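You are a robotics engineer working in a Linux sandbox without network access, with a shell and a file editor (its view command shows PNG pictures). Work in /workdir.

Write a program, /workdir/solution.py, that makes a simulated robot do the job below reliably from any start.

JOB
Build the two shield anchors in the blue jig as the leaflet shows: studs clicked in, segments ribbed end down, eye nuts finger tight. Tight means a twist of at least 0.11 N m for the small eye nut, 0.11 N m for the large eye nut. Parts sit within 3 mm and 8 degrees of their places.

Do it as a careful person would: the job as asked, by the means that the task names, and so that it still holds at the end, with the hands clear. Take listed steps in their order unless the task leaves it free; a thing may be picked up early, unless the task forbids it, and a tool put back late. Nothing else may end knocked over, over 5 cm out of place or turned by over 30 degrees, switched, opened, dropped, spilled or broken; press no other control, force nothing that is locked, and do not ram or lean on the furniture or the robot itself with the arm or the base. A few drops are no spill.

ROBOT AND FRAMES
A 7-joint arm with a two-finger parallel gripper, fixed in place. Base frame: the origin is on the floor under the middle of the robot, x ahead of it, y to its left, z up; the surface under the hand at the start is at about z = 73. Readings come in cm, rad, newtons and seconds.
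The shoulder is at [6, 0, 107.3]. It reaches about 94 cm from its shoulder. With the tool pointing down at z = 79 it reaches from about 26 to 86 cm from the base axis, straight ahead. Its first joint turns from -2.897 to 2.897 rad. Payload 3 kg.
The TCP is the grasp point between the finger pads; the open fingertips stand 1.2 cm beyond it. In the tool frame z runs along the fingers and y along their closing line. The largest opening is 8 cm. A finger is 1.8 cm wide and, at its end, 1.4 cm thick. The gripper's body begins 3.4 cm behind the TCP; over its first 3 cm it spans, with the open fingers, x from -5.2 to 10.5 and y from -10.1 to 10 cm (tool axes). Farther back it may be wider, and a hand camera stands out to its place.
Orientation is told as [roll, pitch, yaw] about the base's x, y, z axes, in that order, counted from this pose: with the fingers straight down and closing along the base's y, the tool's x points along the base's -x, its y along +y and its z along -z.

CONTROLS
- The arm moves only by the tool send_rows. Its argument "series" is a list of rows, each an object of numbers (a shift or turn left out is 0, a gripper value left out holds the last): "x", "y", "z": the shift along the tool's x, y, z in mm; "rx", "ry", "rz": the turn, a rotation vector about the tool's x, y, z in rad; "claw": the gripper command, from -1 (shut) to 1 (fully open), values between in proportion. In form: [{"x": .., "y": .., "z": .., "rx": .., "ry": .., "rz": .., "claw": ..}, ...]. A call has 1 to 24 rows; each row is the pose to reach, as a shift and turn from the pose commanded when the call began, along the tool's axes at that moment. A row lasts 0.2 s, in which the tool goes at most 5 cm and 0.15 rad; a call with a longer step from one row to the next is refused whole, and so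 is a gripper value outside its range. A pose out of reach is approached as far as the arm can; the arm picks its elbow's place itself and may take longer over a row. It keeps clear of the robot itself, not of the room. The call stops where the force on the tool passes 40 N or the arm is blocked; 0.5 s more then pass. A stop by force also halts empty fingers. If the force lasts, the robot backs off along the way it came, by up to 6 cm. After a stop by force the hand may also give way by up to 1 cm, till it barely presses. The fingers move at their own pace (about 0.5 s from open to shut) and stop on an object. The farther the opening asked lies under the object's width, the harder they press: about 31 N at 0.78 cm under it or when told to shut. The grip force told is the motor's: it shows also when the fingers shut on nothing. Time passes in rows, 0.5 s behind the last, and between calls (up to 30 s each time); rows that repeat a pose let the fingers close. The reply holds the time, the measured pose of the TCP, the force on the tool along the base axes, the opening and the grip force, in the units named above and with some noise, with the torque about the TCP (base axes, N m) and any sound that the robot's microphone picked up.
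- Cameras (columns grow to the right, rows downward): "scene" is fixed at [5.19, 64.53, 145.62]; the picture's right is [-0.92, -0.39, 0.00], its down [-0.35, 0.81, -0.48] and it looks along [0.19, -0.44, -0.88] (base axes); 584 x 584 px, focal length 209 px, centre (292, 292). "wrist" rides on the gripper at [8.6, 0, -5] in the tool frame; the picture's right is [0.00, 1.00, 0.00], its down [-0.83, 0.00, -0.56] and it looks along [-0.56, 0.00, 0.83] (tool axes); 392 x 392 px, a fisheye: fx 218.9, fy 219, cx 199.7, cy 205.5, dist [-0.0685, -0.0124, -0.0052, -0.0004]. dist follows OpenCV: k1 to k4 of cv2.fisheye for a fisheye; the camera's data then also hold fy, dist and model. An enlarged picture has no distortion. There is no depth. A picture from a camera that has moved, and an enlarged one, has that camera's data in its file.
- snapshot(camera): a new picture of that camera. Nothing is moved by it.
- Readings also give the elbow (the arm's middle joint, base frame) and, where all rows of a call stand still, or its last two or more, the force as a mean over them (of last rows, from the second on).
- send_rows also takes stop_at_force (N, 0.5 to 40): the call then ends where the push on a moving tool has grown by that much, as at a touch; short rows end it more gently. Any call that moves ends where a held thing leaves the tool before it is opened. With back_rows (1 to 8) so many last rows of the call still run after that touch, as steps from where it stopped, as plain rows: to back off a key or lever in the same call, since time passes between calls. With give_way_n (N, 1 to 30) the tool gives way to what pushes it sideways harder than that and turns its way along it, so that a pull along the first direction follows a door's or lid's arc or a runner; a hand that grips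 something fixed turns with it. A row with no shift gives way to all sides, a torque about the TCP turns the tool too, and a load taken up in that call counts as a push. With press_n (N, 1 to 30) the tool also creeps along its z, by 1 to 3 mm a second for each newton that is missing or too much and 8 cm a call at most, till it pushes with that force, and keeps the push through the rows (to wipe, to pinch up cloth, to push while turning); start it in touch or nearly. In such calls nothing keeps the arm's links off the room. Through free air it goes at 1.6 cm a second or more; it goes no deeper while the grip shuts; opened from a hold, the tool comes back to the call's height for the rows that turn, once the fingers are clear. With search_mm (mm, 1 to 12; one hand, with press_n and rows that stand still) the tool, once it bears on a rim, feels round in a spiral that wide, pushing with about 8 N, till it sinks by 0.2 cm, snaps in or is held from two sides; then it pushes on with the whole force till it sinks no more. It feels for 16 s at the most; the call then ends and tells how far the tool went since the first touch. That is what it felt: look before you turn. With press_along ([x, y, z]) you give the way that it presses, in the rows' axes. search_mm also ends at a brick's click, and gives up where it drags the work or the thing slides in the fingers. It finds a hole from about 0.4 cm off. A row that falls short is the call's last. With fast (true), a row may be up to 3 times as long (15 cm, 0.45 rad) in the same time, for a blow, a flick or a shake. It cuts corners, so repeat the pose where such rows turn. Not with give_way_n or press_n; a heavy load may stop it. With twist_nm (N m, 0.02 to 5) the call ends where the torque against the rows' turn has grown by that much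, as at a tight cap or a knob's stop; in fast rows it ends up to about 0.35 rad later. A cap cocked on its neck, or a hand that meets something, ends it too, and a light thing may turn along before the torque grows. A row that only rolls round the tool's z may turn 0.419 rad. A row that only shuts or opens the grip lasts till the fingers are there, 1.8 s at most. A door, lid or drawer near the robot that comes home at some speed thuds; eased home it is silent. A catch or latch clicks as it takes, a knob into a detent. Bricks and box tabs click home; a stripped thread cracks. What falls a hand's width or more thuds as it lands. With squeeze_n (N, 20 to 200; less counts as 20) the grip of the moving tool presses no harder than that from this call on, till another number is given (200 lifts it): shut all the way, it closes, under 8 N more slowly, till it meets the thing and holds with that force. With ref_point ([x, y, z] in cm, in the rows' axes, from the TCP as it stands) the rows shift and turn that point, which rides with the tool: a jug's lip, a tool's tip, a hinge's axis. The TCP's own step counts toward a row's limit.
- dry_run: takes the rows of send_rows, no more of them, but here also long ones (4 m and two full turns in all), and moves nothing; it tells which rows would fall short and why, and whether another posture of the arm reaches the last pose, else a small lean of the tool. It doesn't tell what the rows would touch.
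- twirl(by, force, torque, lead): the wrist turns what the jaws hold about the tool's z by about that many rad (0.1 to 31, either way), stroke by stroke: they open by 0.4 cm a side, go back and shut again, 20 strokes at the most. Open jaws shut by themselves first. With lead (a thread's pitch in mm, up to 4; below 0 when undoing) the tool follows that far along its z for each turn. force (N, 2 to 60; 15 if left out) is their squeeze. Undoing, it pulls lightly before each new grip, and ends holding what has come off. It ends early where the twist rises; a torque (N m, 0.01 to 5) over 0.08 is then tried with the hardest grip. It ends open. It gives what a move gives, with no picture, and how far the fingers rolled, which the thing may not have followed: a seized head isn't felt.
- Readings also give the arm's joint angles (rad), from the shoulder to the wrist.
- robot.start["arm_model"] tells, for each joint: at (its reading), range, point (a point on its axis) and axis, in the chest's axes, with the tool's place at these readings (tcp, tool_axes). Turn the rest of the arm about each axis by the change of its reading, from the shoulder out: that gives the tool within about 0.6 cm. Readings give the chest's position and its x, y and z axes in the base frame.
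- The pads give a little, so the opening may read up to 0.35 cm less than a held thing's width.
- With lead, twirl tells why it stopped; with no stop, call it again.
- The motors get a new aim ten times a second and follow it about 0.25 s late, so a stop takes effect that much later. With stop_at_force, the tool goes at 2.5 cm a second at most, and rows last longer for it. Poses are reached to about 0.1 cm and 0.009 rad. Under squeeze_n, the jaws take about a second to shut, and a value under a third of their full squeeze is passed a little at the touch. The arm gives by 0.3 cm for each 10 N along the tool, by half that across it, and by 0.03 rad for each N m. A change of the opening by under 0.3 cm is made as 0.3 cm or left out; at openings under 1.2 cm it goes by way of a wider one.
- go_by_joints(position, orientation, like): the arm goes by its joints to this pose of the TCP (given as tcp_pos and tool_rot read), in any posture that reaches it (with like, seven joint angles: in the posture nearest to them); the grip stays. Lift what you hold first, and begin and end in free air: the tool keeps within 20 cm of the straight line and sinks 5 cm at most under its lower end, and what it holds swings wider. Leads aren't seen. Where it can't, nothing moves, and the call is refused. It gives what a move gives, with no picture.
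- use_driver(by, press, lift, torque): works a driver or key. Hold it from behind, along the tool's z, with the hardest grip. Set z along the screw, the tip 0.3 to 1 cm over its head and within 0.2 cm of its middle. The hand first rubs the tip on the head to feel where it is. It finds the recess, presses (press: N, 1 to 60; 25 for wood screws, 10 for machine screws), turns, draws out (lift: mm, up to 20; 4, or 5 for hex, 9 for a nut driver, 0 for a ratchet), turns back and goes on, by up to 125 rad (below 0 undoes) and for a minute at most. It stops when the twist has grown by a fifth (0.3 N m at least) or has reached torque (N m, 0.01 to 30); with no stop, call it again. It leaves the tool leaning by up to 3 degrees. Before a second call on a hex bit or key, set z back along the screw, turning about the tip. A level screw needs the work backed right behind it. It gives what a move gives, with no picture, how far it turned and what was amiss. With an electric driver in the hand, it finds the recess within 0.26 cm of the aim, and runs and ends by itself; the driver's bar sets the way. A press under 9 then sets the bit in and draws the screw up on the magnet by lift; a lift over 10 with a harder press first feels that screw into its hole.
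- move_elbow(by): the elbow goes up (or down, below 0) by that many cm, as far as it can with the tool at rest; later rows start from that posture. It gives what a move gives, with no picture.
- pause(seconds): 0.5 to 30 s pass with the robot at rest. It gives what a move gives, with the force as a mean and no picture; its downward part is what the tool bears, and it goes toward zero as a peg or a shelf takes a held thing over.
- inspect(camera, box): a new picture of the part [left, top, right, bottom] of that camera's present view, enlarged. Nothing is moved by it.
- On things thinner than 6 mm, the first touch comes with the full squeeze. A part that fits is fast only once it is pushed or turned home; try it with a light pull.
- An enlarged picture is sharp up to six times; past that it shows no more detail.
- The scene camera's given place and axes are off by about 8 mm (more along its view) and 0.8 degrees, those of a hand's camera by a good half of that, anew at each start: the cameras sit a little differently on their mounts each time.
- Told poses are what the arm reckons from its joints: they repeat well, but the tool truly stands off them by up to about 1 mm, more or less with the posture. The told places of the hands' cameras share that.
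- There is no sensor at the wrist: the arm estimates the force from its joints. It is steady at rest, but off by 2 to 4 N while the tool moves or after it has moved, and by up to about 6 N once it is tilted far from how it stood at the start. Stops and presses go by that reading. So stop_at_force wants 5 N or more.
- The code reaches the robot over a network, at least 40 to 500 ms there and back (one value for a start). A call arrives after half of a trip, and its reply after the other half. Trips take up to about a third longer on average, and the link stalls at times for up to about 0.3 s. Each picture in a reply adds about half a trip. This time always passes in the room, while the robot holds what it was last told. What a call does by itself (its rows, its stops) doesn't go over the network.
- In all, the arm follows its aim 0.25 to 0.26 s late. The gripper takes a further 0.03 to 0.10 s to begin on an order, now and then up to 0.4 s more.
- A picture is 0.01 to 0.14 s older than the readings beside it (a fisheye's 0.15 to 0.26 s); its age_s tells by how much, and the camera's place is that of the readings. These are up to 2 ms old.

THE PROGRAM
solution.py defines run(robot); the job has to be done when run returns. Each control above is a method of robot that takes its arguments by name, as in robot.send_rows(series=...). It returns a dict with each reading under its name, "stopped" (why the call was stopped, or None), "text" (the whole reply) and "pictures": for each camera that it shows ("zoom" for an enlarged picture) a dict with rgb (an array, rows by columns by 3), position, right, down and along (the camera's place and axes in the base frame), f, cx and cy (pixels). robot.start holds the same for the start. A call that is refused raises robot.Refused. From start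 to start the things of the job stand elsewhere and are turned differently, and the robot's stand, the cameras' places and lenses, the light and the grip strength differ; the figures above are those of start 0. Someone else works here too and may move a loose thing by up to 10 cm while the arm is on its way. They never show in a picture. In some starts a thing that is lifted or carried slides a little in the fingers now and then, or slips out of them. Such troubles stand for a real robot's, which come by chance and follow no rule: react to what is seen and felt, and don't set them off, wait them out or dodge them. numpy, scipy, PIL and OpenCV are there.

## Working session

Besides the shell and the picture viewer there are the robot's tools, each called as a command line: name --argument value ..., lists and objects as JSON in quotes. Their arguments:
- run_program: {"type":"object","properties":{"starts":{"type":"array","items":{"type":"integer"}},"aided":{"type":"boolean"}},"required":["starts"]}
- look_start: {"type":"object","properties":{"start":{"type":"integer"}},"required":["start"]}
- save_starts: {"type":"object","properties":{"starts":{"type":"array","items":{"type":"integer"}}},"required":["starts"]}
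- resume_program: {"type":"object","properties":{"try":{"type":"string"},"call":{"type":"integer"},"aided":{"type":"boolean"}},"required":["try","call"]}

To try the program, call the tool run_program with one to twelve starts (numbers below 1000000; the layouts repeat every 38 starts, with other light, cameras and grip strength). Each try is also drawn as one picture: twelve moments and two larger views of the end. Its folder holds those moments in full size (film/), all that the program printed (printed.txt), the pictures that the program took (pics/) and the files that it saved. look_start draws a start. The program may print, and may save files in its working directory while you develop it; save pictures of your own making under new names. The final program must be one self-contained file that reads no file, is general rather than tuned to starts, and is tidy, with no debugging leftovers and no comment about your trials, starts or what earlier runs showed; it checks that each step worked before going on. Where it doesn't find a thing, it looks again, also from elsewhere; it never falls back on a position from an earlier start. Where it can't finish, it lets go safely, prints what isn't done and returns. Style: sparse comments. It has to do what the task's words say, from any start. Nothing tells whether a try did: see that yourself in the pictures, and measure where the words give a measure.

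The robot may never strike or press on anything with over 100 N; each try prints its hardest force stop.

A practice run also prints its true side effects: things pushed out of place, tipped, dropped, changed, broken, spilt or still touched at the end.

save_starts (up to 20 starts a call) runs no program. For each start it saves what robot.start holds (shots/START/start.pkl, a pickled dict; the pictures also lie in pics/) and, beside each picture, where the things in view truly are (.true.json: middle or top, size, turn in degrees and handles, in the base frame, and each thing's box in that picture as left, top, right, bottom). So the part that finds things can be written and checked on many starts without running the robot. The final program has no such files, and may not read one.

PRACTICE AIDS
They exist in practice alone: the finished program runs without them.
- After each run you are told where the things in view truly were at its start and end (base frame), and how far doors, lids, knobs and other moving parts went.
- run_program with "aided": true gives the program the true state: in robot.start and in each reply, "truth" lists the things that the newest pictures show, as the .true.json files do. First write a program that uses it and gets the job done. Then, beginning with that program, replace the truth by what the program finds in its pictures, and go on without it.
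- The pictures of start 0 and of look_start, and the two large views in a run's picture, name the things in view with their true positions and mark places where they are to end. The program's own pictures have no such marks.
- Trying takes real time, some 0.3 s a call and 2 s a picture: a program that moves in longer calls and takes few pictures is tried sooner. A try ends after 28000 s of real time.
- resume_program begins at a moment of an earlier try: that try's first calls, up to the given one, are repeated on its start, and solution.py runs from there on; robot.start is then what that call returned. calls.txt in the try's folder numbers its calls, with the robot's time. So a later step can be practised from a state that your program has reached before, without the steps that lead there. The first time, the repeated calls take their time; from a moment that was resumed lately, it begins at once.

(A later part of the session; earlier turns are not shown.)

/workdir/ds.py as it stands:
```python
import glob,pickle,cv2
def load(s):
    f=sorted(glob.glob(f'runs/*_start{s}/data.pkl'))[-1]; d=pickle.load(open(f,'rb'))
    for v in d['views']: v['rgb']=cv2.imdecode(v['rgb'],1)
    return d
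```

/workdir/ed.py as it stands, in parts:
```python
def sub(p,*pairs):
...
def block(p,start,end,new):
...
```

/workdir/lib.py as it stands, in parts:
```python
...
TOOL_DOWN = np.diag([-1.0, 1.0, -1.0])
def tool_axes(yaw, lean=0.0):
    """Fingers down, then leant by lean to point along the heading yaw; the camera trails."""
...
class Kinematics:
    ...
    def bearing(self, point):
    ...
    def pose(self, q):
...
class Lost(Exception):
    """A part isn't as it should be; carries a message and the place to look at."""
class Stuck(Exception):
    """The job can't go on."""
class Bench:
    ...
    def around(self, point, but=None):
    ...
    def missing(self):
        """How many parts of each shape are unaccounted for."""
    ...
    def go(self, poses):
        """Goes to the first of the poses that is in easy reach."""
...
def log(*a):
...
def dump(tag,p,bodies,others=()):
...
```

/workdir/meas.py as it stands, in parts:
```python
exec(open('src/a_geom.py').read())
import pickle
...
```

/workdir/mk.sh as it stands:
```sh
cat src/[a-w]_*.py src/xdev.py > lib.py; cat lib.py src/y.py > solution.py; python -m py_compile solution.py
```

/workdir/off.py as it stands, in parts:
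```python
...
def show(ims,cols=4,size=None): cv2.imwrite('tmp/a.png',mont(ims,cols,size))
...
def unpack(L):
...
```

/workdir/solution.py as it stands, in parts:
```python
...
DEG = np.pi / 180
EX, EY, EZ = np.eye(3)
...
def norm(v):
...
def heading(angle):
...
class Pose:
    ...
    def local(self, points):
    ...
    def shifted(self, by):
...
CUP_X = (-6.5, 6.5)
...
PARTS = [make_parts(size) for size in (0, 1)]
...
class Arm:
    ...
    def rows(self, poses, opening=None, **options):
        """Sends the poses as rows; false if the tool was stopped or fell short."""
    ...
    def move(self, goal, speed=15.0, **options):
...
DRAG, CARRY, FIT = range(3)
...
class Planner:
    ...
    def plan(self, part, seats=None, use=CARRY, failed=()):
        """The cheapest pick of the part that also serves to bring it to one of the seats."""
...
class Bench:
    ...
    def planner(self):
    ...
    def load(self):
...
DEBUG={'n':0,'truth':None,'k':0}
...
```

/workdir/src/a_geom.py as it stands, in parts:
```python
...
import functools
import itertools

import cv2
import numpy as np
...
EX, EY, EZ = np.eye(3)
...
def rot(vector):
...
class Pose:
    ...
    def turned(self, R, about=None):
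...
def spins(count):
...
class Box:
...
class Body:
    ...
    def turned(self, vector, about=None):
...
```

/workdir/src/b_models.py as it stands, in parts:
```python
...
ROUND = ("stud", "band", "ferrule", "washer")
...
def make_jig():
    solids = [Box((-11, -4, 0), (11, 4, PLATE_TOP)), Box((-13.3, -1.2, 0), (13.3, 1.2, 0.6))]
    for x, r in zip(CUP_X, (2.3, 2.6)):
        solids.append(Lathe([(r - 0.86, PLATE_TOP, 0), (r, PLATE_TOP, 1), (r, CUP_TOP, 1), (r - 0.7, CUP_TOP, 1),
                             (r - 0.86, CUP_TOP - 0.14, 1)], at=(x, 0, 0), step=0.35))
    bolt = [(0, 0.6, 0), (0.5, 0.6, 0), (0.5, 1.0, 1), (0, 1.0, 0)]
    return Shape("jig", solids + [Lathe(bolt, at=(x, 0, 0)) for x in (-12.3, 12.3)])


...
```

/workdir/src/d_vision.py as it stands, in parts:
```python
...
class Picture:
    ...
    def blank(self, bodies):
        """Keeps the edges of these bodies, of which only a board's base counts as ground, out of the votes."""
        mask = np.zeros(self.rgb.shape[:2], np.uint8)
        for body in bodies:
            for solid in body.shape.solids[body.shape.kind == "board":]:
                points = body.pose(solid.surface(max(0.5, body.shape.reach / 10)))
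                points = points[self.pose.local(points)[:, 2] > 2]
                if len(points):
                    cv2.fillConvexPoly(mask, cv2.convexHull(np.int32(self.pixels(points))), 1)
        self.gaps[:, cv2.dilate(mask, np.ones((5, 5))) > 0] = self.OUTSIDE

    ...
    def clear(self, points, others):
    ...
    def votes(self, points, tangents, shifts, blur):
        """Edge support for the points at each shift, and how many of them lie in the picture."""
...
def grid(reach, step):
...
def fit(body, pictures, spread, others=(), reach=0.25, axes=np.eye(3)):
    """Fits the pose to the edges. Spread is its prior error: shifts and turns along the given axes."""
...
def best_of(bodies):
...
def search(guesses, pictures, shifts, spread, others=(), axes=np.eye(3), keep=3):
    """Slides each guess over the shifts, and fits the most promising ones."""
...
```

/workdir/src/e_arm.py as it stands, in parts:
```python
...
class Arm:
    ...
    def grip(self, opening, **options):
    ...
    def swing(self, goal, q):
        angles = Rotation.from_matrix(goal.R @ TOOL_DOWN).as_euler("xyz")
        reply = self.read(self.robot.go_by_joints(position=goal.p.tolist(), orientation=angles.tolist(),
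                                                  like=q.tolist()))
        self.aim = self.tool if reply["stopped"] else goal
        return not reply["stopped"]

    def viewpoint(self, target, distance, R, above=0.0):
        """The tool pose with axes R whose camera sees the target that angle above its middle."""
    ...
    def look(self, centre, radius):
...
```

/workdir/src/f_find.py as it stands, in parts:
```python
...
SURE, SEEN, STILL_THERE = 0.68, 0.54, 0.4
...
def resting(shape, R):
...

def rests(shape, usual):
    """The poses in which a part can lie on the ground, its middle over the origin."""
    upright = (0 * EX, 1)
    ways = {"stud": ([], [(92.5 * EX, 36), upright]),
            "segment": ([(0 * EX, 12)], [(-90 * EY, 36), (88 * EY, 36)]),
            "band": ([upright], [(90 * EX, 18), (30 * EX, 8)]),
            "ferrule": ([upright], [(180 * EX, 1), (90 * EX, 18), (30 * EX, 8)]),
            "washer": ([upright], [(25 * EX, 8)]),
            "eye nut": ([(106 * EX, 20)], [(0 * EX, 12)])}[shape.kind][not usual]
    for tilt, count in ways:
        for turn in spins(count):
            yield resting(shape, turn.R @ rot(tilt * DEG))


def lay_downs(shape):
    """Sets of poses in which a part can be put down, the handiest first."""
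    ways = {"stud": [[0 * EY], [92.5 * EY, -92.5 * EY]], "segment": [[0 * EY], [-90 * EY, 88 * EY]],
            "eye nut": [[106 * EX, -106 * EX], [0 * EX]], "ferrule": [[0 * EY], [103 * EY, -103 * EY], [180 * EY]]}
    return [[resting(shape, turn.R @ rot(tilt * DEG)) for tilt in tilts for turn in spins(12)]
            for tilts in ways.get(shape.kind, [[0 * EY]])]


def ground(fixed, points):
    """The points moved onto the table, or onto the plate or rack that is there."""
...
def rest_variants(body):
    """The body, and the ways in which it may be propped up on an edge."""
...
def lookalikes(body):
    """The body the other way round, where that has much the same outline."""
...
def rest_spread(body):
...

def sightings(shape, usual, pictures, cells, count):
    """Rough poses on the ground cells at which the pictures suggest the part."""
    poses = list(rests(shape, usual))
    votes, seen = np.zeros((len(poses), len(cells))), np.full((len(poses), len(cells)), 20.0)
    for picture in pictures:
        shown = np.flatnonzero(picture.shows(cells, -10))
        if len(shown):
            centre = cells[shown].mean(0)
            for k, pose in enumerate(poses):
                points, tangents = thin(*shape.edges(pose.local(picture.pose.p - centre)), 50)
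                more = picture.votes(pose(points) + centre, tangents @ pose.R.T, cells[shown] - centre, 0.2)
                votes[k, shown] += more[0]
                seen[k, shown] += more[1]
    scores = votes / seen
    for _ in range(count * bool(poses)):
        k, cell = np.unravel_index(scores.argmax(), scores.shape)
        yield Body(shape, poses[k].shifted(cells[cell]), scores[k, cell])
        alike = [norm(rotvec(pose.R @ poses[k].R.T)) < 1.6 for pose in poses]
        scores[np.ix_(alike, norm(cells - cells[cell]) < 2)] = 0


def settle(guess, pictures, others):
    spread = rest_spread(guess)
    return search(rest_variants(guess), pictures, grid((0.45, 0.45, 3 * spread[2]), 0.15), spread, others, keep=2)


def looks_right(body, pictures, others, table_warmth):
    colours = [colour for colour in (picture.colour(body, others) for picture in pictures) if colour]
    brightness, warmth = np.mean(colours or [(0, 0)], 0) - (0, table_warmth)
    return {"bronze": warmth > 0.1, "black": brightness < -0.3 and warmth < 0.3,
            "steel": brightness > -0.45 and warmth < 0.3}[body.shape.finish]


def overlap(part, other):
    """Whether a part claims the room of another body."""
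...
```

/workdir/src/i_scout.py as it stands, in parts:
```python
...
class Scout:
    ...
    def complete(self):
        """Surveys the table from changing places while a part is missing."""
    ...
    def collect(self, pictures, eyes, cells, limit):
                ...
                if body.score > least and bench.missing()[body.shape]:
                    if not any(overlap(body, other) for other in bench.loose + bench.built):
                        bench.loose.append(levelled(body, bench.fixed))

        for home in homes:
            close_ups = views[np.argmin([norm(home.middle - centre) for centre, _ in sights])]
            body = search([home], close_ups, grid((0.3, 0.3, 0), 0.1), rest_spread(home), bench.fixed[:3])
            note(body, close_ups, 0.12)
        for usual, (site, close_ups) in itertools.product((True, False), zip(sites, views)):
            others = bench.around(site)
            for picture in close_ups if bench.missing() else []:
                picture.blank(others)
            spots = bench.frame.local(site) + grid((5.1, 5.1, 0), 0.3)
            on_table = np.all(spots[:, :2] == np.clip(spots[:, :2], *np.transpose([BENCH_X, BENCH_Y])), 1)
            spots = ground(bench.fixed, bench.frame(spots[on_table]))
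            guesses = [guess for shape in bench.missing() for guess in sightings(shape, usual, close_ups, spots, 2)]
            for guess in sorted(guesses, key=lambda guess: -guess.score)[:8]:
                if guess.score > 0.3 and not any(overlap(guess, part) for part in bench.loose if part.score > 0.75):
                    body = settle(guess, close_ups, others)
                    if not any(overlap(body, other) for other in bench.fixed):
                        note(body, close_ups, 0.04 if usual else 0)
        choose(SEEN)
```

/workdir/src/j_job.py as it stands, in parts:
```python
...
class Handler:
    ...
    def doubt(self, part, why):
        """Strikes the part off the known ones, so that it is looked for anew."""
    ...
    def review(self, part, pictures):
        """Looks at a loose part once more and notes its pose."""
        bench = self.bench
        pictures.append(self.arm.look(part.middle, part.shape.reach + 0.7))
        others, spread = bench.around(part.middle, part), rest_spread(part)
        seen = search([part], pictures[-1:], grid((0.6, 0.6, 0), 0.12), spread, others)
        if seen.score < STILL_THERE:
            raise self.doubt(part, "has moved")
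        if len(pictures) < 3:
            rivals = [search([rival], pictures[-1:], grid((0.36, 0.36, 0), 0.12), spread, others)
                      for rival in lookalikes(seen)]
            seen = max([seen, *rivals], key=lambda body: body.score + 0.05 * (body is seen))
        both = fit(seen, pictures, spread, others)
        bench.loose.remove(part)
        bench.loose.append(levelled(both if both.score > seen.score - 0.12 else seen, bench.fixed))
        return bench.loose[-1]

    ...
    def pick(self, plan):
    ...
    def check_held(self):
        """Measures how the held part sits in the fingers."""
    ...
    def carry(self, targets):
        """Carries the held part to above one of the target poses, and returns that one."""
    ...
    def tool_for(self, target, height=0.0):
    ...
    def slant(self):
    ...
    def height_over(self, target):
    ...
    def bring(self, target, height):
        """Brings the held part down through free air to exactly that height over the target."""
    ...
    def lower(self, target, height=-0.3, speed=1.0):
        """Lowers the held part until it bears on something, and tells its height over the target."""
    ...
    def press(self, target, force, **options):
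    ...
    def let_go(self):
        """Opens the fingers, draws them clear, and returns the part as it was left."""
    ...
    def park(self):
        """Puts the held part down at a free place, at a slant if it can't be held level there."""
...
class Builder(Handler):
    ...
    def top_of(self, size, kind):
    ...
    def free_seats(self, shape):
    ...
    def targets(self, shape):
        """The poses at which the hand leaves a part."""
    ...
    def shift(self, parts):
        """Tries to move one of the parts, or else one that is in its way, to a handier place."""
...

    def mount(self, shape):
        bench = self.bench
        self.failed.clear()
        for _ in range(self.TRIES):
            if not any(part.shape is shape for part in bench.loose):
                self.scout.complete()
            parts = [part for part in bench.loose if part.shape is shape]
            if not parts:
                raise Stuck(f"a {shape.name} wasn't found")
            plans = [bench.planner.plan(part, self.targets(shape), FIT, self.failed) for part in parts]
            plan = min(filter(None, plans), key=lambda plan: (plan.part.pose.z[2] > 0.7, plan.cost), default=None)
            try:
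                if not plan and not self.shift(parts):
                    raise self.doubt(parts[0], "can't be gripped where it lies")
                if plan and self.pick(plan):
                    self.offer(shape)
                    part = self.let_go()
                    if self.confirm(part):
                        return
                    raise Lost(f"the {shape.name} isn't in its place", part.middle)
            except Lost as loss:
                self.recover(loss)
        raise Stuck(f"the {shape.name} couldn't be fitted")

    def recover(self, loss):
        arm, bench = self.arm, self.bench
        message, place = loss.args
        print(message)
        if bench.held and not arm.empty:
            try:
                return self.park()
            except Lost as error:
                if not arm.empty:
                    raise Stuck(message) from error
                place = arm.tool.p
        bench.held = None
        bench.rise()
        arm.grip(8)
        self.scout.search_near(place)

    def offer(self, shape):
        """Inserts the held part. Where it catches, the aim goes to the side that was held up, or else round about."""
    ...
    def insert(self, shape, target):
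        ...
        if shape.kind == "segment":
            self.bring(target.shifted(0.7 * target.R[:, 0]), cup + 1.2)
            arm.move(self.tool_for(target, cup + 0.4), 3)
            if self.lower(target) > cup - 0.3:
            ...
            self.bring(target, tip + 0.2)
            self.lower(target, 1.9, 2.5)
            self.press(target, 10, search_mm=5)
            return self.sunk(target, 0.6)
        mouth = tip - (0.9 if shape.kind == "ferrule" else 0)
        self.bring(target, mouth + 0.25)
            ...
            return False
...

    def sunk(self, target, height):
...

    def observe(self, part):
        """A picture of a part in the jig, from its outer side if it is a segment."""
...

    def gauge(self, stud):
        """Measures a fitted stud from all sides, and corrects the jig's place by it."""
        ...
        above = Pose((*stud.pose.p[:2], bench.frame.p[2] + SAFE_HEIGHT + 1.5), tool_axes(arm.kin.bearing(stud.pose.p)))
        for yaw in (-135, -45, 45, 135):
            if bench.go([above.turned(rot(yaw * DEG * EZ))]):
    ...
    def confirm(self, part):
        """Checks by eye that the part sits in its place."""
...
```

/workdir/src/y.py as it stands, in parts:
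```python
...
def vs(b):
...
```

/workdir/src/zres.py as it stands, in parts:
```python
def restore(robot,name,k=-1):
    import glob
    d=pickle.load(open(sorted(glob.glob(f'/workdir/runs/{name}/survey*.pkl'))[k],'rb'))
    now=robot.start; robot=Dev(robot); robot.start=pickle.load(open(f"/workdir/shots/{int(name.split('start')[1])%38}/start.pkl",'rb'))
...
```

```bash
cd /workdir && sed -i 's/for yaw in (-135, -45, 45, 135)/for yaw in (-90, 0, 90, 180)/' src/j_job.py && cat > t14.py <<'E'
from off import *
for n in sys.argv[1:]:
    out={}
    for f in sorted(glob.glob(f'runs/{n}/survey*m.pkl')):
        d=pickle.load(open(f,'rb')); J=unpack(d['fixed'])[0].pose; B=unpack(d['built'])
        for t in d['truth'] or []:
            z='large' in t['name']
            if 'segment' in t['name'] and not any(b.shape is PARTS[z]['band'] for b in B):
                e=J.local(t['centre'])-[CUP_X[z],0,0]
                if norm(e[:2])<2: out[int(z),round((np.arctan2(e[1],e[0])/DEG-90)/120)%3]=f"{t['tilt']}/{norm(e[:2]):.1f}"
    print(n,*[f'{k[0]}{k[1]}:{v}' for k,v in sorted(out.items())])
E
python t14.py 032_start{45,46,56,60,62} 030_start{0,20,24}; grep -h -B1 -A14 "search_mm': 5" runs/03[02]*/texts.txt | grep "went since" ; ./mk.sh; cat src/zres.py >> solution.py; cat >> solution.py <<'E'
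def run(robot):
    import glob
    name='032_start56'; k=[os.path.basename(f) for f in sorted(glob.glob(f'/workdir/runs/{name}/survey*.pkl'))].index('survey_0525m.pkl')
    B,b,a=restore(robot,name,k); S=PARTS[1]['band']
    def segs():
        o=[]
        for t in DEBUG['truth']:
            e=b.frame.local(t['centre'])-[6.5,0,0]
            if 'segment' in t['name'] and norm(e[:2])<2.5: o.append((round((np.arctan2(e[1],e[0])/DEG-90)/120)%3,t['tilt']))
        return sorted(o)
    def circle(t,f,rho,turns=2):
        a.rows([a.aim]*3,press_n=f)
        base=a.aim
        for rr in np.linspace(rho/turns,rho,turns):
            z=a.aim.p[2]-base.p[2]
            a.rows([base.shifted(z*EZ+rr*min(1,k/4,(23-k)/4)*heading(k*2*np.pi/15)) for k in range(24)],press_n=f)
            if B.height_over(t)<1.2: break
    for i in range(18):
        try:
            if not b.held:
                p=[x for x in b.loose if x.shape is S][0]
                if not B.pick(b.planner.plan(p,B.targets(S),FIT)): continue
            T=B.targets(S); want=(0,30,-20)[i//3%3]
            t=min(T,key=lambda t:norm(B.tool_for(t).R[:,0]+b.frame.R@heading((90+want)*DEG)))
            B.carry([t]); tip=B.top_of(1,'stud')-t.p[2]; B.bring(t,tip+.2); s0=segs(); B.lower(t,1.9,2.5); t0=a.reply['t']
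            m=i%3
            if m==0: B.press(t,10,search_mm=5)
            elif m==1: B.press(t,5,search_mm=6)
            else: circle(t,4,.5)
            r=B.sunk(t,.6); print(i,'m',m,'yaw',want,s0,r,'h%.2f'%B.height_over(t),(b.frame.R.T@B.slant())[:2].round(2),round(a.reply['t']-t0))
            a.move(a.aim.shifted(4*EZ),2); B.check_held()
            if norm(B.slant())>.08: B.park()
        except Lost as e: B.recover(e)
E
```

```text
032_start45 00:0/0.9 01:3/1.2 02:3/1.3 10:3/1.4 11:2/1.4 12:3/1.5
032_start46 00:3/1.2 01:0/1.0 02:3/1.2 10:3/1.5 11:2/1.4 12:1/1.3
032_start56 00:2/1.0 01:3/1.3 02:0/1.1 10:4/1.3 11:4/1.5 12:0/1.3
032_start60 00:3/1.1 01:3/1.2 02:3/1.3 10:3/1.4 11:3/1.4 12:3/1.5
032_start62 00:0/1.0 01:3/1.2 02:3/1.3 10:4/1.5 11:3/1.3 12:4/1.5
030_start0 00:0/1.0 01:3/1.3 02:2/1.1 10:3/1.4 11:0/1.2 12:3/1.5
030_start20 00:3/1.3 01:3/1.2 02:3/1.2 10:4/1.5 11:3/1.5 12:3/1.4
030_start24 00:0/1.0 01:3/1.2 02:3/1.2 10:3/1.4 11:0/1.2 12:0/1.2
the tool went since the first touch: [-0.01, -0.21, -3.16]
the tool went since the first touch: [-0.14, -0.11, -2.62]
the tool went since the first touch: [-0.09, -0.12, -3.01]
the tool went since the first touch: [-0.02, 0.27, -0.38]
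the tool went since the first touch: [-0.04, -0.05, -2.67]
the tool went since the first touch: [-0.1, -0.06, -3.0]
the tool went since the first touch: [-0.11, -0.18, -2.59]
the tool went since the first touch: [0.09, -0.21, -2.93]
the tool went since the first touch: [-0.07, -0.12, -2.55]
the tool went since the first touch: [-0.19, -0.49, -0.13]
the tool went since the first touch: [-0.23, -0.14, -3.07]
the tool went since the first touch: [-0.12, 0.23, -0.82]
the tool went since the first touch: [-0.14, -0.07, -1.46]
the tool went since the first touch: [-0.08, -0.17, -2.65]
the tool went since the first touch: [-0.16, -0.21, -3.02]
the tool went since the first touch: [-0.14, -0.26, -2.63]
```

resume_program --try "032_start56" --call 525 --aided true

```text
start 56: the program ran to its end; ended at 1005 s after 280 calls; force stops 2, the hardest at 40 N; side effects: sh band large is still touched; picture: runs/034_start56/film.png
truly, at the start (base frame, cm): small shield segment middle [37.7, 80.8, 77.6], turned -51.0 degrees; small shield segment middle [40.8, 76.9, 77.6], turned -51.0 degrees; small shield segment middle [44.0, 73.1, 77.6], turned -51.0 degrees; small spring band middle [26.0, 57.6, 73.5], turned 142.0 degrees; small shield ferrule middle [30.2, 48.9, 73.6], turned 140.0 degrees; small shield washer middle [41.2, 63.7, 74.8], turned -51.0 degrees; large shield segment middle [48.0, 35.1, 73.6], turned 21.0 degrees; large shield segment middle [54.5, 29.4, 73.6], turned -149.0 degrees; large shield segment middle [84.5, 36.2, 77.3], turned -177.0 degrees; large spring band middle [77.6, 33.8, 73.5], turned 100.0 degrees; large shield ferrule middle [69.0, 37.4, 73.6], turned -32.0 degrees; large shield washer middle [71.0,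 12.7, 74.8], turned -40.0 degrees; small cone stud middle [47.7, 68.3, 79.3], turned -51.0 degrees; small eye nut middle [44.0, 42.4, 74.2], turned 76.0 degrees; large cone stud middle [76.5, 18.6, 80.1], turned -40.0 degrees; large eye nut middle [67.3, 6.0, 75.4], turned -166.0 degrees
truly, at the end (base frame, cm): small shield segment middle [49.5, 49.5, 79.7], turned -45.0 degrees; small shield segment middle [49.1, 47.8, 79.7], turned -165.0 degrees; small shield segment middle [47.8, 49.0, 79.7], turned 75.0 degrees; small spring band middle [48.7, 48.8, 80.2], turned 137.0 degrees; small shield ferrule middle [30.2, 48.9, 73.6], turned 140.0 degrees; small shield washer middle [41.1, 63.8, 74.8], turned -50.0 degrees; large shield segment middle [58.3, 38.4, 80.3], turned -166.0 degrees; large shield segment middle [56.8, 39.9, 80.3], turned 76.0 degrees; large shield segment middle [58.8, 40.4, 80.3], turned -45.0 degrees; large spring band middle [58.2, 39.8, 87.5], turned 46.0 degrees; large shield ferrule middle [69.0, 37.4, 73.6], turned -32.0 degrees; large shield washer middle [71.0, 12.7, 74.8], turned -40.0 degrees; small cone stud middle [48.8, 48.8, 79.8], turned -59.0 degrees; small eye nut middle [44.0, 42.4, 74.2], turned 76.0 degrees; large cone stud middle [58.0, 39.6, 80.6], turned -6.0 degrees; large eye nut middle [67.3, 6.0, 75.4], turned -166.0 degrees
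0 m 0 yaw 0 [(0, 4), (1, 4), (2, 0)] True h-1.11 [ 0.01 -0.01] 7
1 m 1 yaw 0 [(0, 0), (1, 0), (2, 0)] True h-1.03 [-0.01  0.02] 7
2 m 2 yaw 0 [(0, 0), (1, 0), (2, 0)] False h0.05 [0.   0.13] 7
3 m 0 yaw 30 [(0, 0), (1, 0), (2, 0)] True h-0.91 [-0.02  0.01] 7
4 m 1 yaw 30 [(0, 0), (1, 0), (2, 0)] True h-0.63 [-0.03  0.07] 9
5 m 2 yaw 30 [(0, 0), (1, 0), (2, 0)] True h-0.09 [-0.01  0.01] 7
6 m 0 yaw -20 [(0, 0), (1, 0), (2, 0)] True h-0.99 [0.01 0.01] 19
7 m 1 yaw -20 [(0, 0), (1, 0), (2, 0)] True h-1.01 [-0.01  0.01] 8
8 m 2 yaw -20 [(0, 0), (1, 0), (2, 0)] True h-0.02 [0.   0.03] 7
9 m 0 yaw 0 [(0, 0), (1, 0), (2, 0)] True h-0.95 [-0.    0.01] 7
10 m 1 yaw 0 [(0, 0), (1, 0), (2, 0)] True h-0.96 [-0.    0.01] 8
11 m 2 yaw 0 [(0, 0), (1, 0), (2, 0)] True h0.50 [-0.    0.02] 7
12 m 0 yaw 30 [(0, 0), (1, 0), (2, 0)] True h-0.98 [-0.02  0.01] 19
13 m 1 yaw 30 [(0, 0), (1, 0), (2, 0)] True h-0.96 [0.   0.01] 5
14 m 2 yaw 30 [(0, 0), (1, 0), (2, 0)] True h-0.21 [0.   0.02] 7
15 m 0 yaw -20 [(0, 0), (1, 0), (2, 0)] True h-0.96 [0.01 0.01] 7
16 m 1 yaw -20 [(0, 0), (1, 0), (2, 0)] True h-0.96 [0.01 0.  ] 8
17 m 2 yaw -20 [(0, 0), (1, 0), (2, 0)] True h-0.02 [0.01 0.02] 7
```

```bash
cd /workdir && grep -E "lower|press" runs/034_start56/log.txt | cut -c1-80 | head -40; python tx.py 034_start56 14 24;  grep -h "pick" runs/034_start56/log.txt
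```

```text
[20]   lower 1.94 from [-0.02 -0.01  3.83] to [-0.01 -0.04] [ 2.  2. -1.]  []
[21]   press -1.12 from [-0.01 -0.04  1.94] to [-0.09 -0.12] [ 1. -1.  0.] stopp
[32]   lower 1.81 from [0.01 0.05 3.92] to [ 0.03 -0.03] [-2.  0. -1.]  []
[33]   press -1.04 from [ 0.03 -0.03  1.81] to [ 0.01 -0.21] [2. 1. 2.] stopped 
[44]   lower 1.88 from [-0.1   0.02  3.93] to [0.01 0.02] [1. 0. 1.]  []
[57]   lower 0.06 from [ 0.02 -0.01  0.87] to [-0.05  0.01] [-0.  0.  2.] stoppe
[80]   lower 1.86 from [-0.    0.03  4.  ] to [-0.  0.] [ 2. -0. -0.]  []
[81]   press -0.94 from [-0.    0.    1.86] to [ 0.02 -0.28] [ 0.  1. -1.] stopp
[92]   lower 1.92 from [0.02 0.01 3.94] to [-0.    0.03] [-0.  1.  1.]  []
[93]   press -0.93 from [-0.    0.03  1.92] to [-0.   -0.16] [ 1.  0. -1.] stopp
[104]   lower 0.04 from [-0.03 -0.05  0.74] to [-0.04 -0.01] [-1.  1. -0.] stopp
[127]   lower 1.84 from [ 0.01 -0.06  3.93] to [0.04 0.01] [-0.  1.  0.]  []
[140]   lower 1.88 from [0.02 0.02 3.91] to [ 0.01 -0.01] [ 0.  1. -0.]  []
[141]   press -0.99 from [ 0.01 -0.01  1.88] to [-0.03 -0.27] [6. 4. 8.]  []
[152]   lower 1.90 from [0.02 0.02 3.95] to [-0.05 -0.04] [0. 1. 2.]  []
[153]   press -1.01 from [-0.05 -0.04  1.9 ] to [-0.02 -0.27] [ 1.  2. -1.] stop
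[164]   lower 1.93 from [-0.03  0.01  3.9 ] to [0.06 0.01] [1. 2. 1.]  []
[177]   lower 1.98 from [ 0.02 -0.02  3.86] to [-0.04 -0.02] [0. 1. 0.]  []
[178]   press -0.95 from [-0.04 -0.02  1.98] to [-0.   -0.27] [2. 1. 2.] stopped
[189]   lower 1.95 from [0.04 0.04 3.85] to [-0.02 -0.01] [ 0.  1. -0.]  []
[190]   press -0.96 from [-0.02 -0.01  1.95] to [-0.03 -0.26] [ 2.  3. -2.] stop
[201]   lower 1.99 from [ 0.02 -0.02  3.81] to [0.02 0.02] [-0. -0.  1.]  []
[214]   lower 1.88 from [0.01 0.07 3.87] to [-0.03 -0.04] [ 0.  1. -0.]  []
[215]   press -0.97 from [-0.03 -0.04  1.88] to [ 0.16 -0.21] [-7. 13.  6.]  []
[226]   lower 1.93 from [ 0.01 -0.01  3.84] to [-0.02  0.04] [1. 2. 0.]  []
[227]   press -0.96 from [-0.02  0.04  1.93] to [ 0.  -0.1] [1. 2. 0.] stopped i
[238]   lower 1.89 from [ 0.03 -0.    3.87] to [ 0.03 -0.02] [1. 2. 0.]  []
[251]   lower 1.98 from [ 0.04 -0.08  3.81] to [-0.03  0.04] [2. 0. 0.]  []
[252]   press -0.96 from [-0.03  0.04  1.98] to [-0.04 -0.29] [2. 2. 0.] stopped
[263]   lower 1.88 from [-0.02  0.05  3.9 ] to [ 0.03 -0.04] [ 1.  2. -1.]  []
[264]   press -0.95 from [ 0.03 -0.04  1.88] to [-0.02 -0.28] [2. 2. 0.] stopped
[275]   lower 1.86 from [ 0.06 -0.03  3.87] to [-0.01  0.02] [ 1.  1. -1.]  []
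14 joints t 603.0 [58.07 39.78 91.04] F [-0.1 -0.7 -0.3] w 3.8 stops so far: 2, the hardest at 40 N
16 {rows:1 last:{x:-0.092 y:0.086 z:11.803 rx:0.001 ry:-0.004}}  t 604.1 [58.13 39.76 89.8] F [1.1 0.3 -0.5] w 3.8 stops so far: 2, the hardest at 40 N
18 {rows:3 last:{x:0.029 y:0.117 z:7.854 ry:-0.002 rz:0.004}}  t 605.6 [58.14 39.77 89.06] F [0.1 1.0 0.6] w 3.8 stops so far: 2, the hardest at 40 N
19 {rows:3 last:{x:0.173 y:0.106 z:6.455 ry:-0.002 rz:-0.005}}  t 606.8 [58.09 39.77 88.34] F [0.2 0.4 -0.4] w 3.8 stops so far: 2, the hardest at 40 N
20 {stop_at_force:7 rows:4 last:{x:-0.128 y:-0.023 z:19.257 rx:-0.007 ry:0.002 rz:0.004}}  t 608.2 [58.09 39.73 86.45] F [1.9 1.6 -1.2] w 3.8 stops so far: 2, the hardest at 40 N
21 {press_n:10  search_mm:5 rows:5 last:{x:0.0}}  t 615.0 [57.97 39.72 83.4] F [1.2 -1.1 0.4] w 3.78 mean force: [0.69, 0.04, 5.51] the tool went since the first touch: [-0.22, -0.09, -2.73] stops so far: 2, the hardest at 40 N stopped in row 5: it sank and bears again, or is held from two sides; the commanded pose i
23 {rows:11 last:{x:-0.48 y:-0.12 z:-39.997}}  t 618.1 [57.91 39.73 87.35] F [1.0 -0.3 -1.0] w 3.78 stops so far: 2, the hardest at 40 N
[0] pick large band [24.5  9.9  0.5] cost 0.2 open 5.9 low 0 lean 0
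[60] pick large band [-28.  -18.    0.5] cost 0.0 open 5.9 low 0 lean 0
[107] pick large band [-28.  -18.    0.5] cost 0.0 open 5.9 low 0 lean 0
```

```bash
cd /workdir && python - <<'E'
from off import *
fs=sorted(glob.glob('runs/032_start62/d/*conf.png'))
show([cv2.imread(fs[k]) for k in (1,4,7,9,11,13)],3)
E
```

```text
(no output)
```

View /workdir/tmp/a.png

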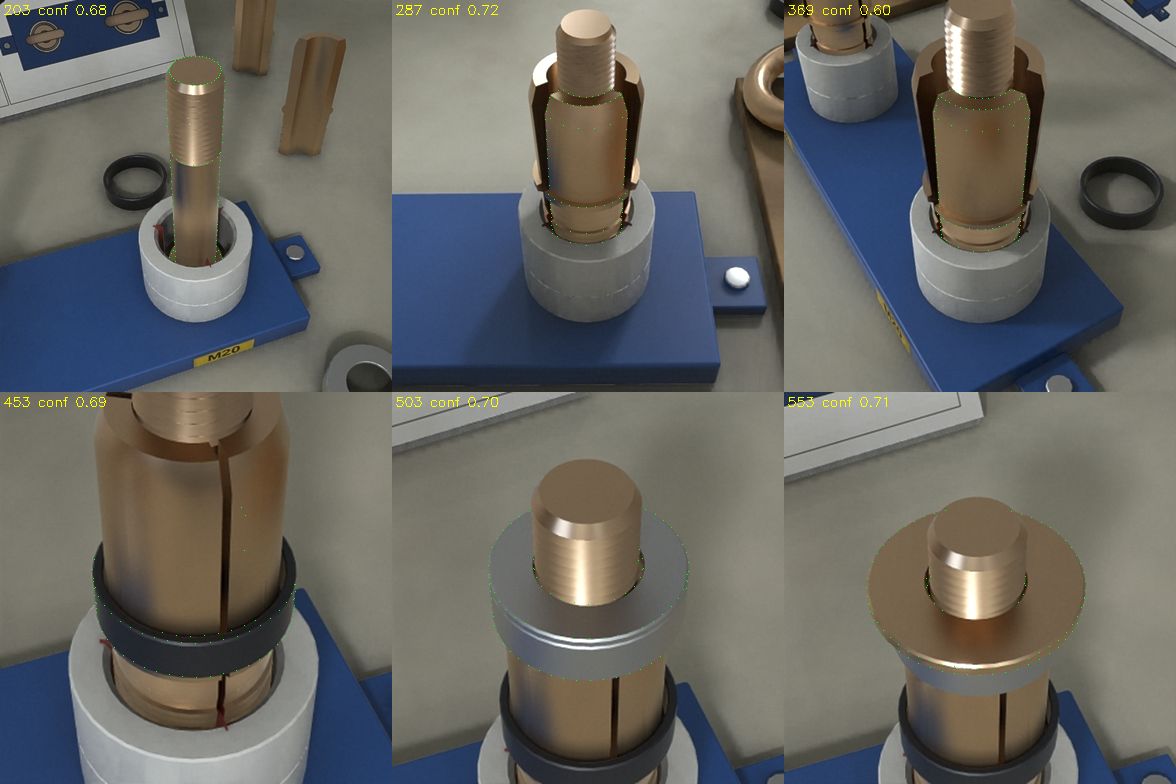

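```bash
cd /workdir && python - <<'E'
from ed import *
sub('b_models.py',"Box((-13.3, -1.2, 0), (13.3, 1.2, 0.6))]","*[Box((x, -1.2, 0), (x + 2.3, 1.2, 0.6)) for x in (-13.3, 11)]]")
sub('d_vision.py','body.shape.kind == "board":]','body.shape.kind in ("board", "jig"):]',"Keeps the edges of these bodies, of which only a board's base counts as ground, out of the votes.","Keeps the edges of these bodies out of the votes. Base plates count as ground.")
block('f_find.py',"def rests(","def lay_downs(",'''def rests(shape, oddness):
    """The usual (0), overturned (1) or propped up (2) poses of a part on the ground, its middle over the origin."""
    ways = {"stud": ([], [(0, 0), (92.5, 0)], [(72, 0), (112, 0)]),
            "segment": ([(0, 0)], [(90, 90), (88, -90)], [(66, 90), (66, -90), (114, 90), (114, -90), (90, -50), (90, -130)]),
            "band": ([(0, 0)], [(90, 0), (30, 0)], [(15, 0), (45, 0), (65, 0)]),
            "ferrule": ([(0, 0)], [(180, 0), (90, 0), (30, 0)], [(55, 0), (75, 0), (120, 0), (150, 0)]),
            "washer": ([(0, 0)], [(20, 0)], [(10, 0), (35, 0), (55, 0)]),
            "eye nut": ([(106, 0)], [(0, 0), (122, 0)], [(70, 0), (90, 0), (106, 22), (106, -22), (20, 0)])}
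    for tilt, roll in ways[shape.kind][oddness]:
        count = 36 if shape.height > 7.3 and tilt else 20 if tilt or shape.kind not in ROUND else 1
        for turn in spins(count):
            yield resting(shape, turn.R @ rot(tilt * DEG * EX) @ rot(roll * DEG * EZ))


''')
block('f_find.py',"def sightings(","    votes, seen",'''def sightings(shape, oddness, pictures, cells, count):
    """Rough poses on the ground cells at which the pictures suggest the part."""
    poses = list(rests(shape, oddness))
''')
block('f_find.py',"def settle(","def looks_right(",'''def settle(guess, pictures, others):
    """The best fit near a rough pose, or near one that looks like it."""
    def refine(body):
        spread = rest_spread(body)
        body = search(rest_variants(body), pictures, grid((0.45, 0.45, 3 * spread[2]), 0.15), spread, others, keep=2)
        return best_of([body, fit(body, pictures, spread, others)])

    found = refine(guess)
    rivals = map(refine, lookalikes(found) if STILL_THERE < found.score < 0.75 else [])
    return max([found, *rivals], key=lambda body: body.score + 0.03 * (body is found))


''')
sub('i_scout.py',"for usual, (site, close_ups) in itertools.product((True, False), zip(sites, views)):","for oddness, (site, close_ups) in itertools.product(range(3), zip(sites, views)):",
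"""            guesses = [guess for shape in bench.missing() for guess in sightings(shape, usual, close_ups, spots, 2)]
""","""            if oddness == 2:
                spots = np.concatenate([spots - drop * EZ for drop in (0, 0.9, 1.8)])
                spots = spots[spots[:, 2] > bench.frame.p[2] - 0.1]
            guesses = [guess for shape in bench.missing() for guess in sightings(shape, oddness, close_ups, spots, 2)]
""","0.04 if usual else 0","0.04 - 0.03 * oddness")
sub('j_job.py',"""        if seen.score < STILL_THERE:
            raise self.doubt(part, "has moved")
""","""        if seen.score < SEEN:
            seen = best_of([seen, settle(part, pictures, others)])
        if seen.score < STILL_THERE:
            raise self.doubt(part, "has moved")
""","""            self.lower(target, 1.9, 2.5)
            self.press(target, 10, search_mm=5)
            return self.sunk(target, 0.6)
""","""            self.lower(target, 1.9, 2)
            if self.lower(target, 0, 0.6) > 1:
                self.press(target, 8, search_mm=6)
            if self.sunk(target, 1.3) and self.lower(target, -0.6) > 0:
                self.press(target, 15)
            return self.sunk(target, 0.6)
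""")
block('j_job.py',"    def observe(","    def gauge(",'''    def observe(self, part, aside=0):
        """A picture of a part's place in the jig, from its outer side if it is a segment."""
        arm = self.arm
        view = -part.pose.R[:, 0] if part.shape.kind == "segment" else heading(self.bench.kin.bearing(part.middle))
        yaw = np.arctan2(view[1], view[0]) + aside * DEG
        self.bench.go([arm.viewpoint(part.middle, 22, tool_axes(yaw + turn * DEG, lean * DEG))
                       for lean in (8, -5) for turn in (0, -25, 25, -50, 50)])
        arm.grip(8)
        return arm.look(part.middle, part.shape.reach + (4 if aside else 2))

    def lodged(self, shape):
        """Looks for a lost part on its anchor. True if it is in its place; if it hangs there, it is noted as loose."""
        bench = self.bench
        for seat in self.free_seats(shape)[:3 if shape.kind == "segment" else 1]:
            home = Body(shape, seat)
            pictures, others = [self.observe(home, aside) for aside in (-30, 30)], bench.around(home.middle)
            tilts = {"stud": (3, 6), "segment": (4, 9)}.get(shape.kind, (12, 26))
            guesses = [home.turned(tilt * DEG * heading(k * np.pi / 4)) for tilt in tilts for k in range(8)]
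            guesses += [home.turned(a * DEG * EZ) for a in range(0, 180 if shape.kind == "eye nut" else 1, 10)]
            guesses += lookalikes(home)
            seen = search(guesses, pictures, grid((0.75, 0.75, 3), 0.15) + 2.85 * EZ, (0.3, 0.3, 0.3, 0.1, 0.1, 0.2), others)
            log('  lodged',shape.name,'%.2f'%seen.score,(seen.middle-home.middle).round(2),vs(seen)); dump('lodged',pictures[-1],[seen],others)
            if seen.score > SEEN and looks_right(seen, pictures, others, self.scout.warmth):
                if shape.kind != "stud" and seen.pose.z[2] > 0.99 and self.confirm(seen):
                    return True
                bench.loose.append(seen)
                break
        return False

''')
block('j_job.py',"    def mount(","    def recover(",'''    def mount(self, shape):
        bench = self.bench
        self.failed.clear()
        for _ in range(self.TRIES):
            if bench.missing()[shape] and self.lodged(shape):
                return
            if not any(part.shape is shape for part in bench.loose):
                self.scout.complete()
            parts = [part for part in bench.loose if part.shape is shape]
            if not parts:
                raise Stuck(f"a {shape.name} wasn't found")
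            plans = [bench.planner.plan(part, self.targets(shape), FIT, self.failed) for part in parts]
            plan = min(filter(None, plans), key=lambda plan: (plan.part.pose.z[2] > 0.7, plan.cost), default=None)
            try:
                if not plan and not self.shift(parts):
                    raise self.doubt(parts[0], "can't be gripped where it lies")
                if plan and self.pick(plan):
                    self.offer(shape)
                    part = self.let_go()
                    if self.confirm(part):
                        return
                    raise Lost(f"the {shape.name} isn't in its place", part.middle)
            except Lost as loss:
                self.recover(loss)
        raise Stuck(f"the {shape.name} couldn't be fitted")

''')
sub('e_arm.py','''        angles = Rotation.from_matrix(goal.R @ TOOL_DOWN).as_euler("xyz")
''','''        with warnings.catch_warnings():
            warnings.filterwarnings("ignore", "Gimbal lock")
            angles = Rotation.from_matrix(goal.R @ TOOL_DOWN).as_euler("xyz")
''')
sub('a_geom.py',"import itertools\n","import itertools\nimport warnings\n")
E
./mk.sh; time (python t11.py 030_start22 030_start8 & python t11.py 032_start45 032_start63; wait)
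```

```text
030_start22 27 [] []
032_start45 53 [] [('large band', 0.84, 0.29), ('small band', 0.67, 0.61)]Traceback (most recent call last):
  File "/workdir/t11.py", line 16, in <module>
    try: B.build()
         ~~~~~~~^^
  File "/workdir/lib.py", line 1749, in build
    self.mount(parts[kind])
    ~~~~~~~~~~^^^^^^^^^^^^^
  File "/workdir/lib.py", line 1839, in mount
    self.offer(shape)
    ~~~~~~~~~~^^^^^^^
  File "/workdir/lib.py", line 1871, in offer
    if norm(self.slant()) > 0.07:
            ~~~~~~~~~~^^
  File "/workdir/lib.py", line 1662, in slant
    return (self.arm.tool @ self.bench.held.pose).z * (1, 1, 0)
            ^^^^^^^^^^^^^
AttributeError: 'A' object has no attribute 'tool'
Traceback (most recent call last):
  File "/workdir/t11.py", line 16, in <module>
    try: B.build()
         ~~~~~~~^^
  File "/workdir/lib.py", line 1749, in build
    self.mount(parts[kind])
    ~~~~~~~~~~^^^^^^^^^^^^^
  File "/workdir/lib.py", line 1839, in mount
    self.offer(shape)
    ~~~~~~~~~~^^^^^^^
  File "/workdir/lib.py", line 1871, in offer
    if norm(self.slant()) > 0.07:
            ~~~~~~~~~~^^
  File "/workdir/lib.py", line 1662, in slant
    return (self.arm.tool @ self.bench.held.pose).z * (1, 1, 0)
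            ^^^^^^^^^^^^^
AttributeError: 'A' object has no attribute 'tool'

real	0m55.496s
user	1m24.193s
sys	0m0.469s
```

```bash
cd /workdir && ls && wc -l src/*.py && cat mk.sh
```

```text
__pycache__
build.sh
ds.py
ed.py
last.sh
lib.py
m1.py
m2.py
m3.py
m4.py
m5.py
meas.py
mk.sh
mont.py
off.py
pics
runs
s2.py
shots
show.py
solution.py
src
start0
sumlog.py
survey.py
t1.py
t10.py
t11.py
t12.py
t13.py
t14.py
t2.py
t3.py
t4.py
t5.py
t6.py
t7.py
t8.py
t9.py
tmp
tx.py
   282 src/a_geom.py
   130 src/b_models.py
    80 src/c_kin.py
   277 src/d_vision.py
    92 src/e_arm.py
   226 src/f_find.py
   216 src/g_plan.py
    91 src/h_bench.py
   158 src/i_scout.py
   495 src/j_job.py
    76 src/x1.py
    81 src/x2.py
    46 src/xdev.py
    49 src/xlib.py
    79 src/y.py
    10 src/zres.py
  2388 total
cat src/[a-w]_*.py src/xdev.py > lib.py; cat lib.py src/y.py > solution.py; python -m py_compile solution.py
```

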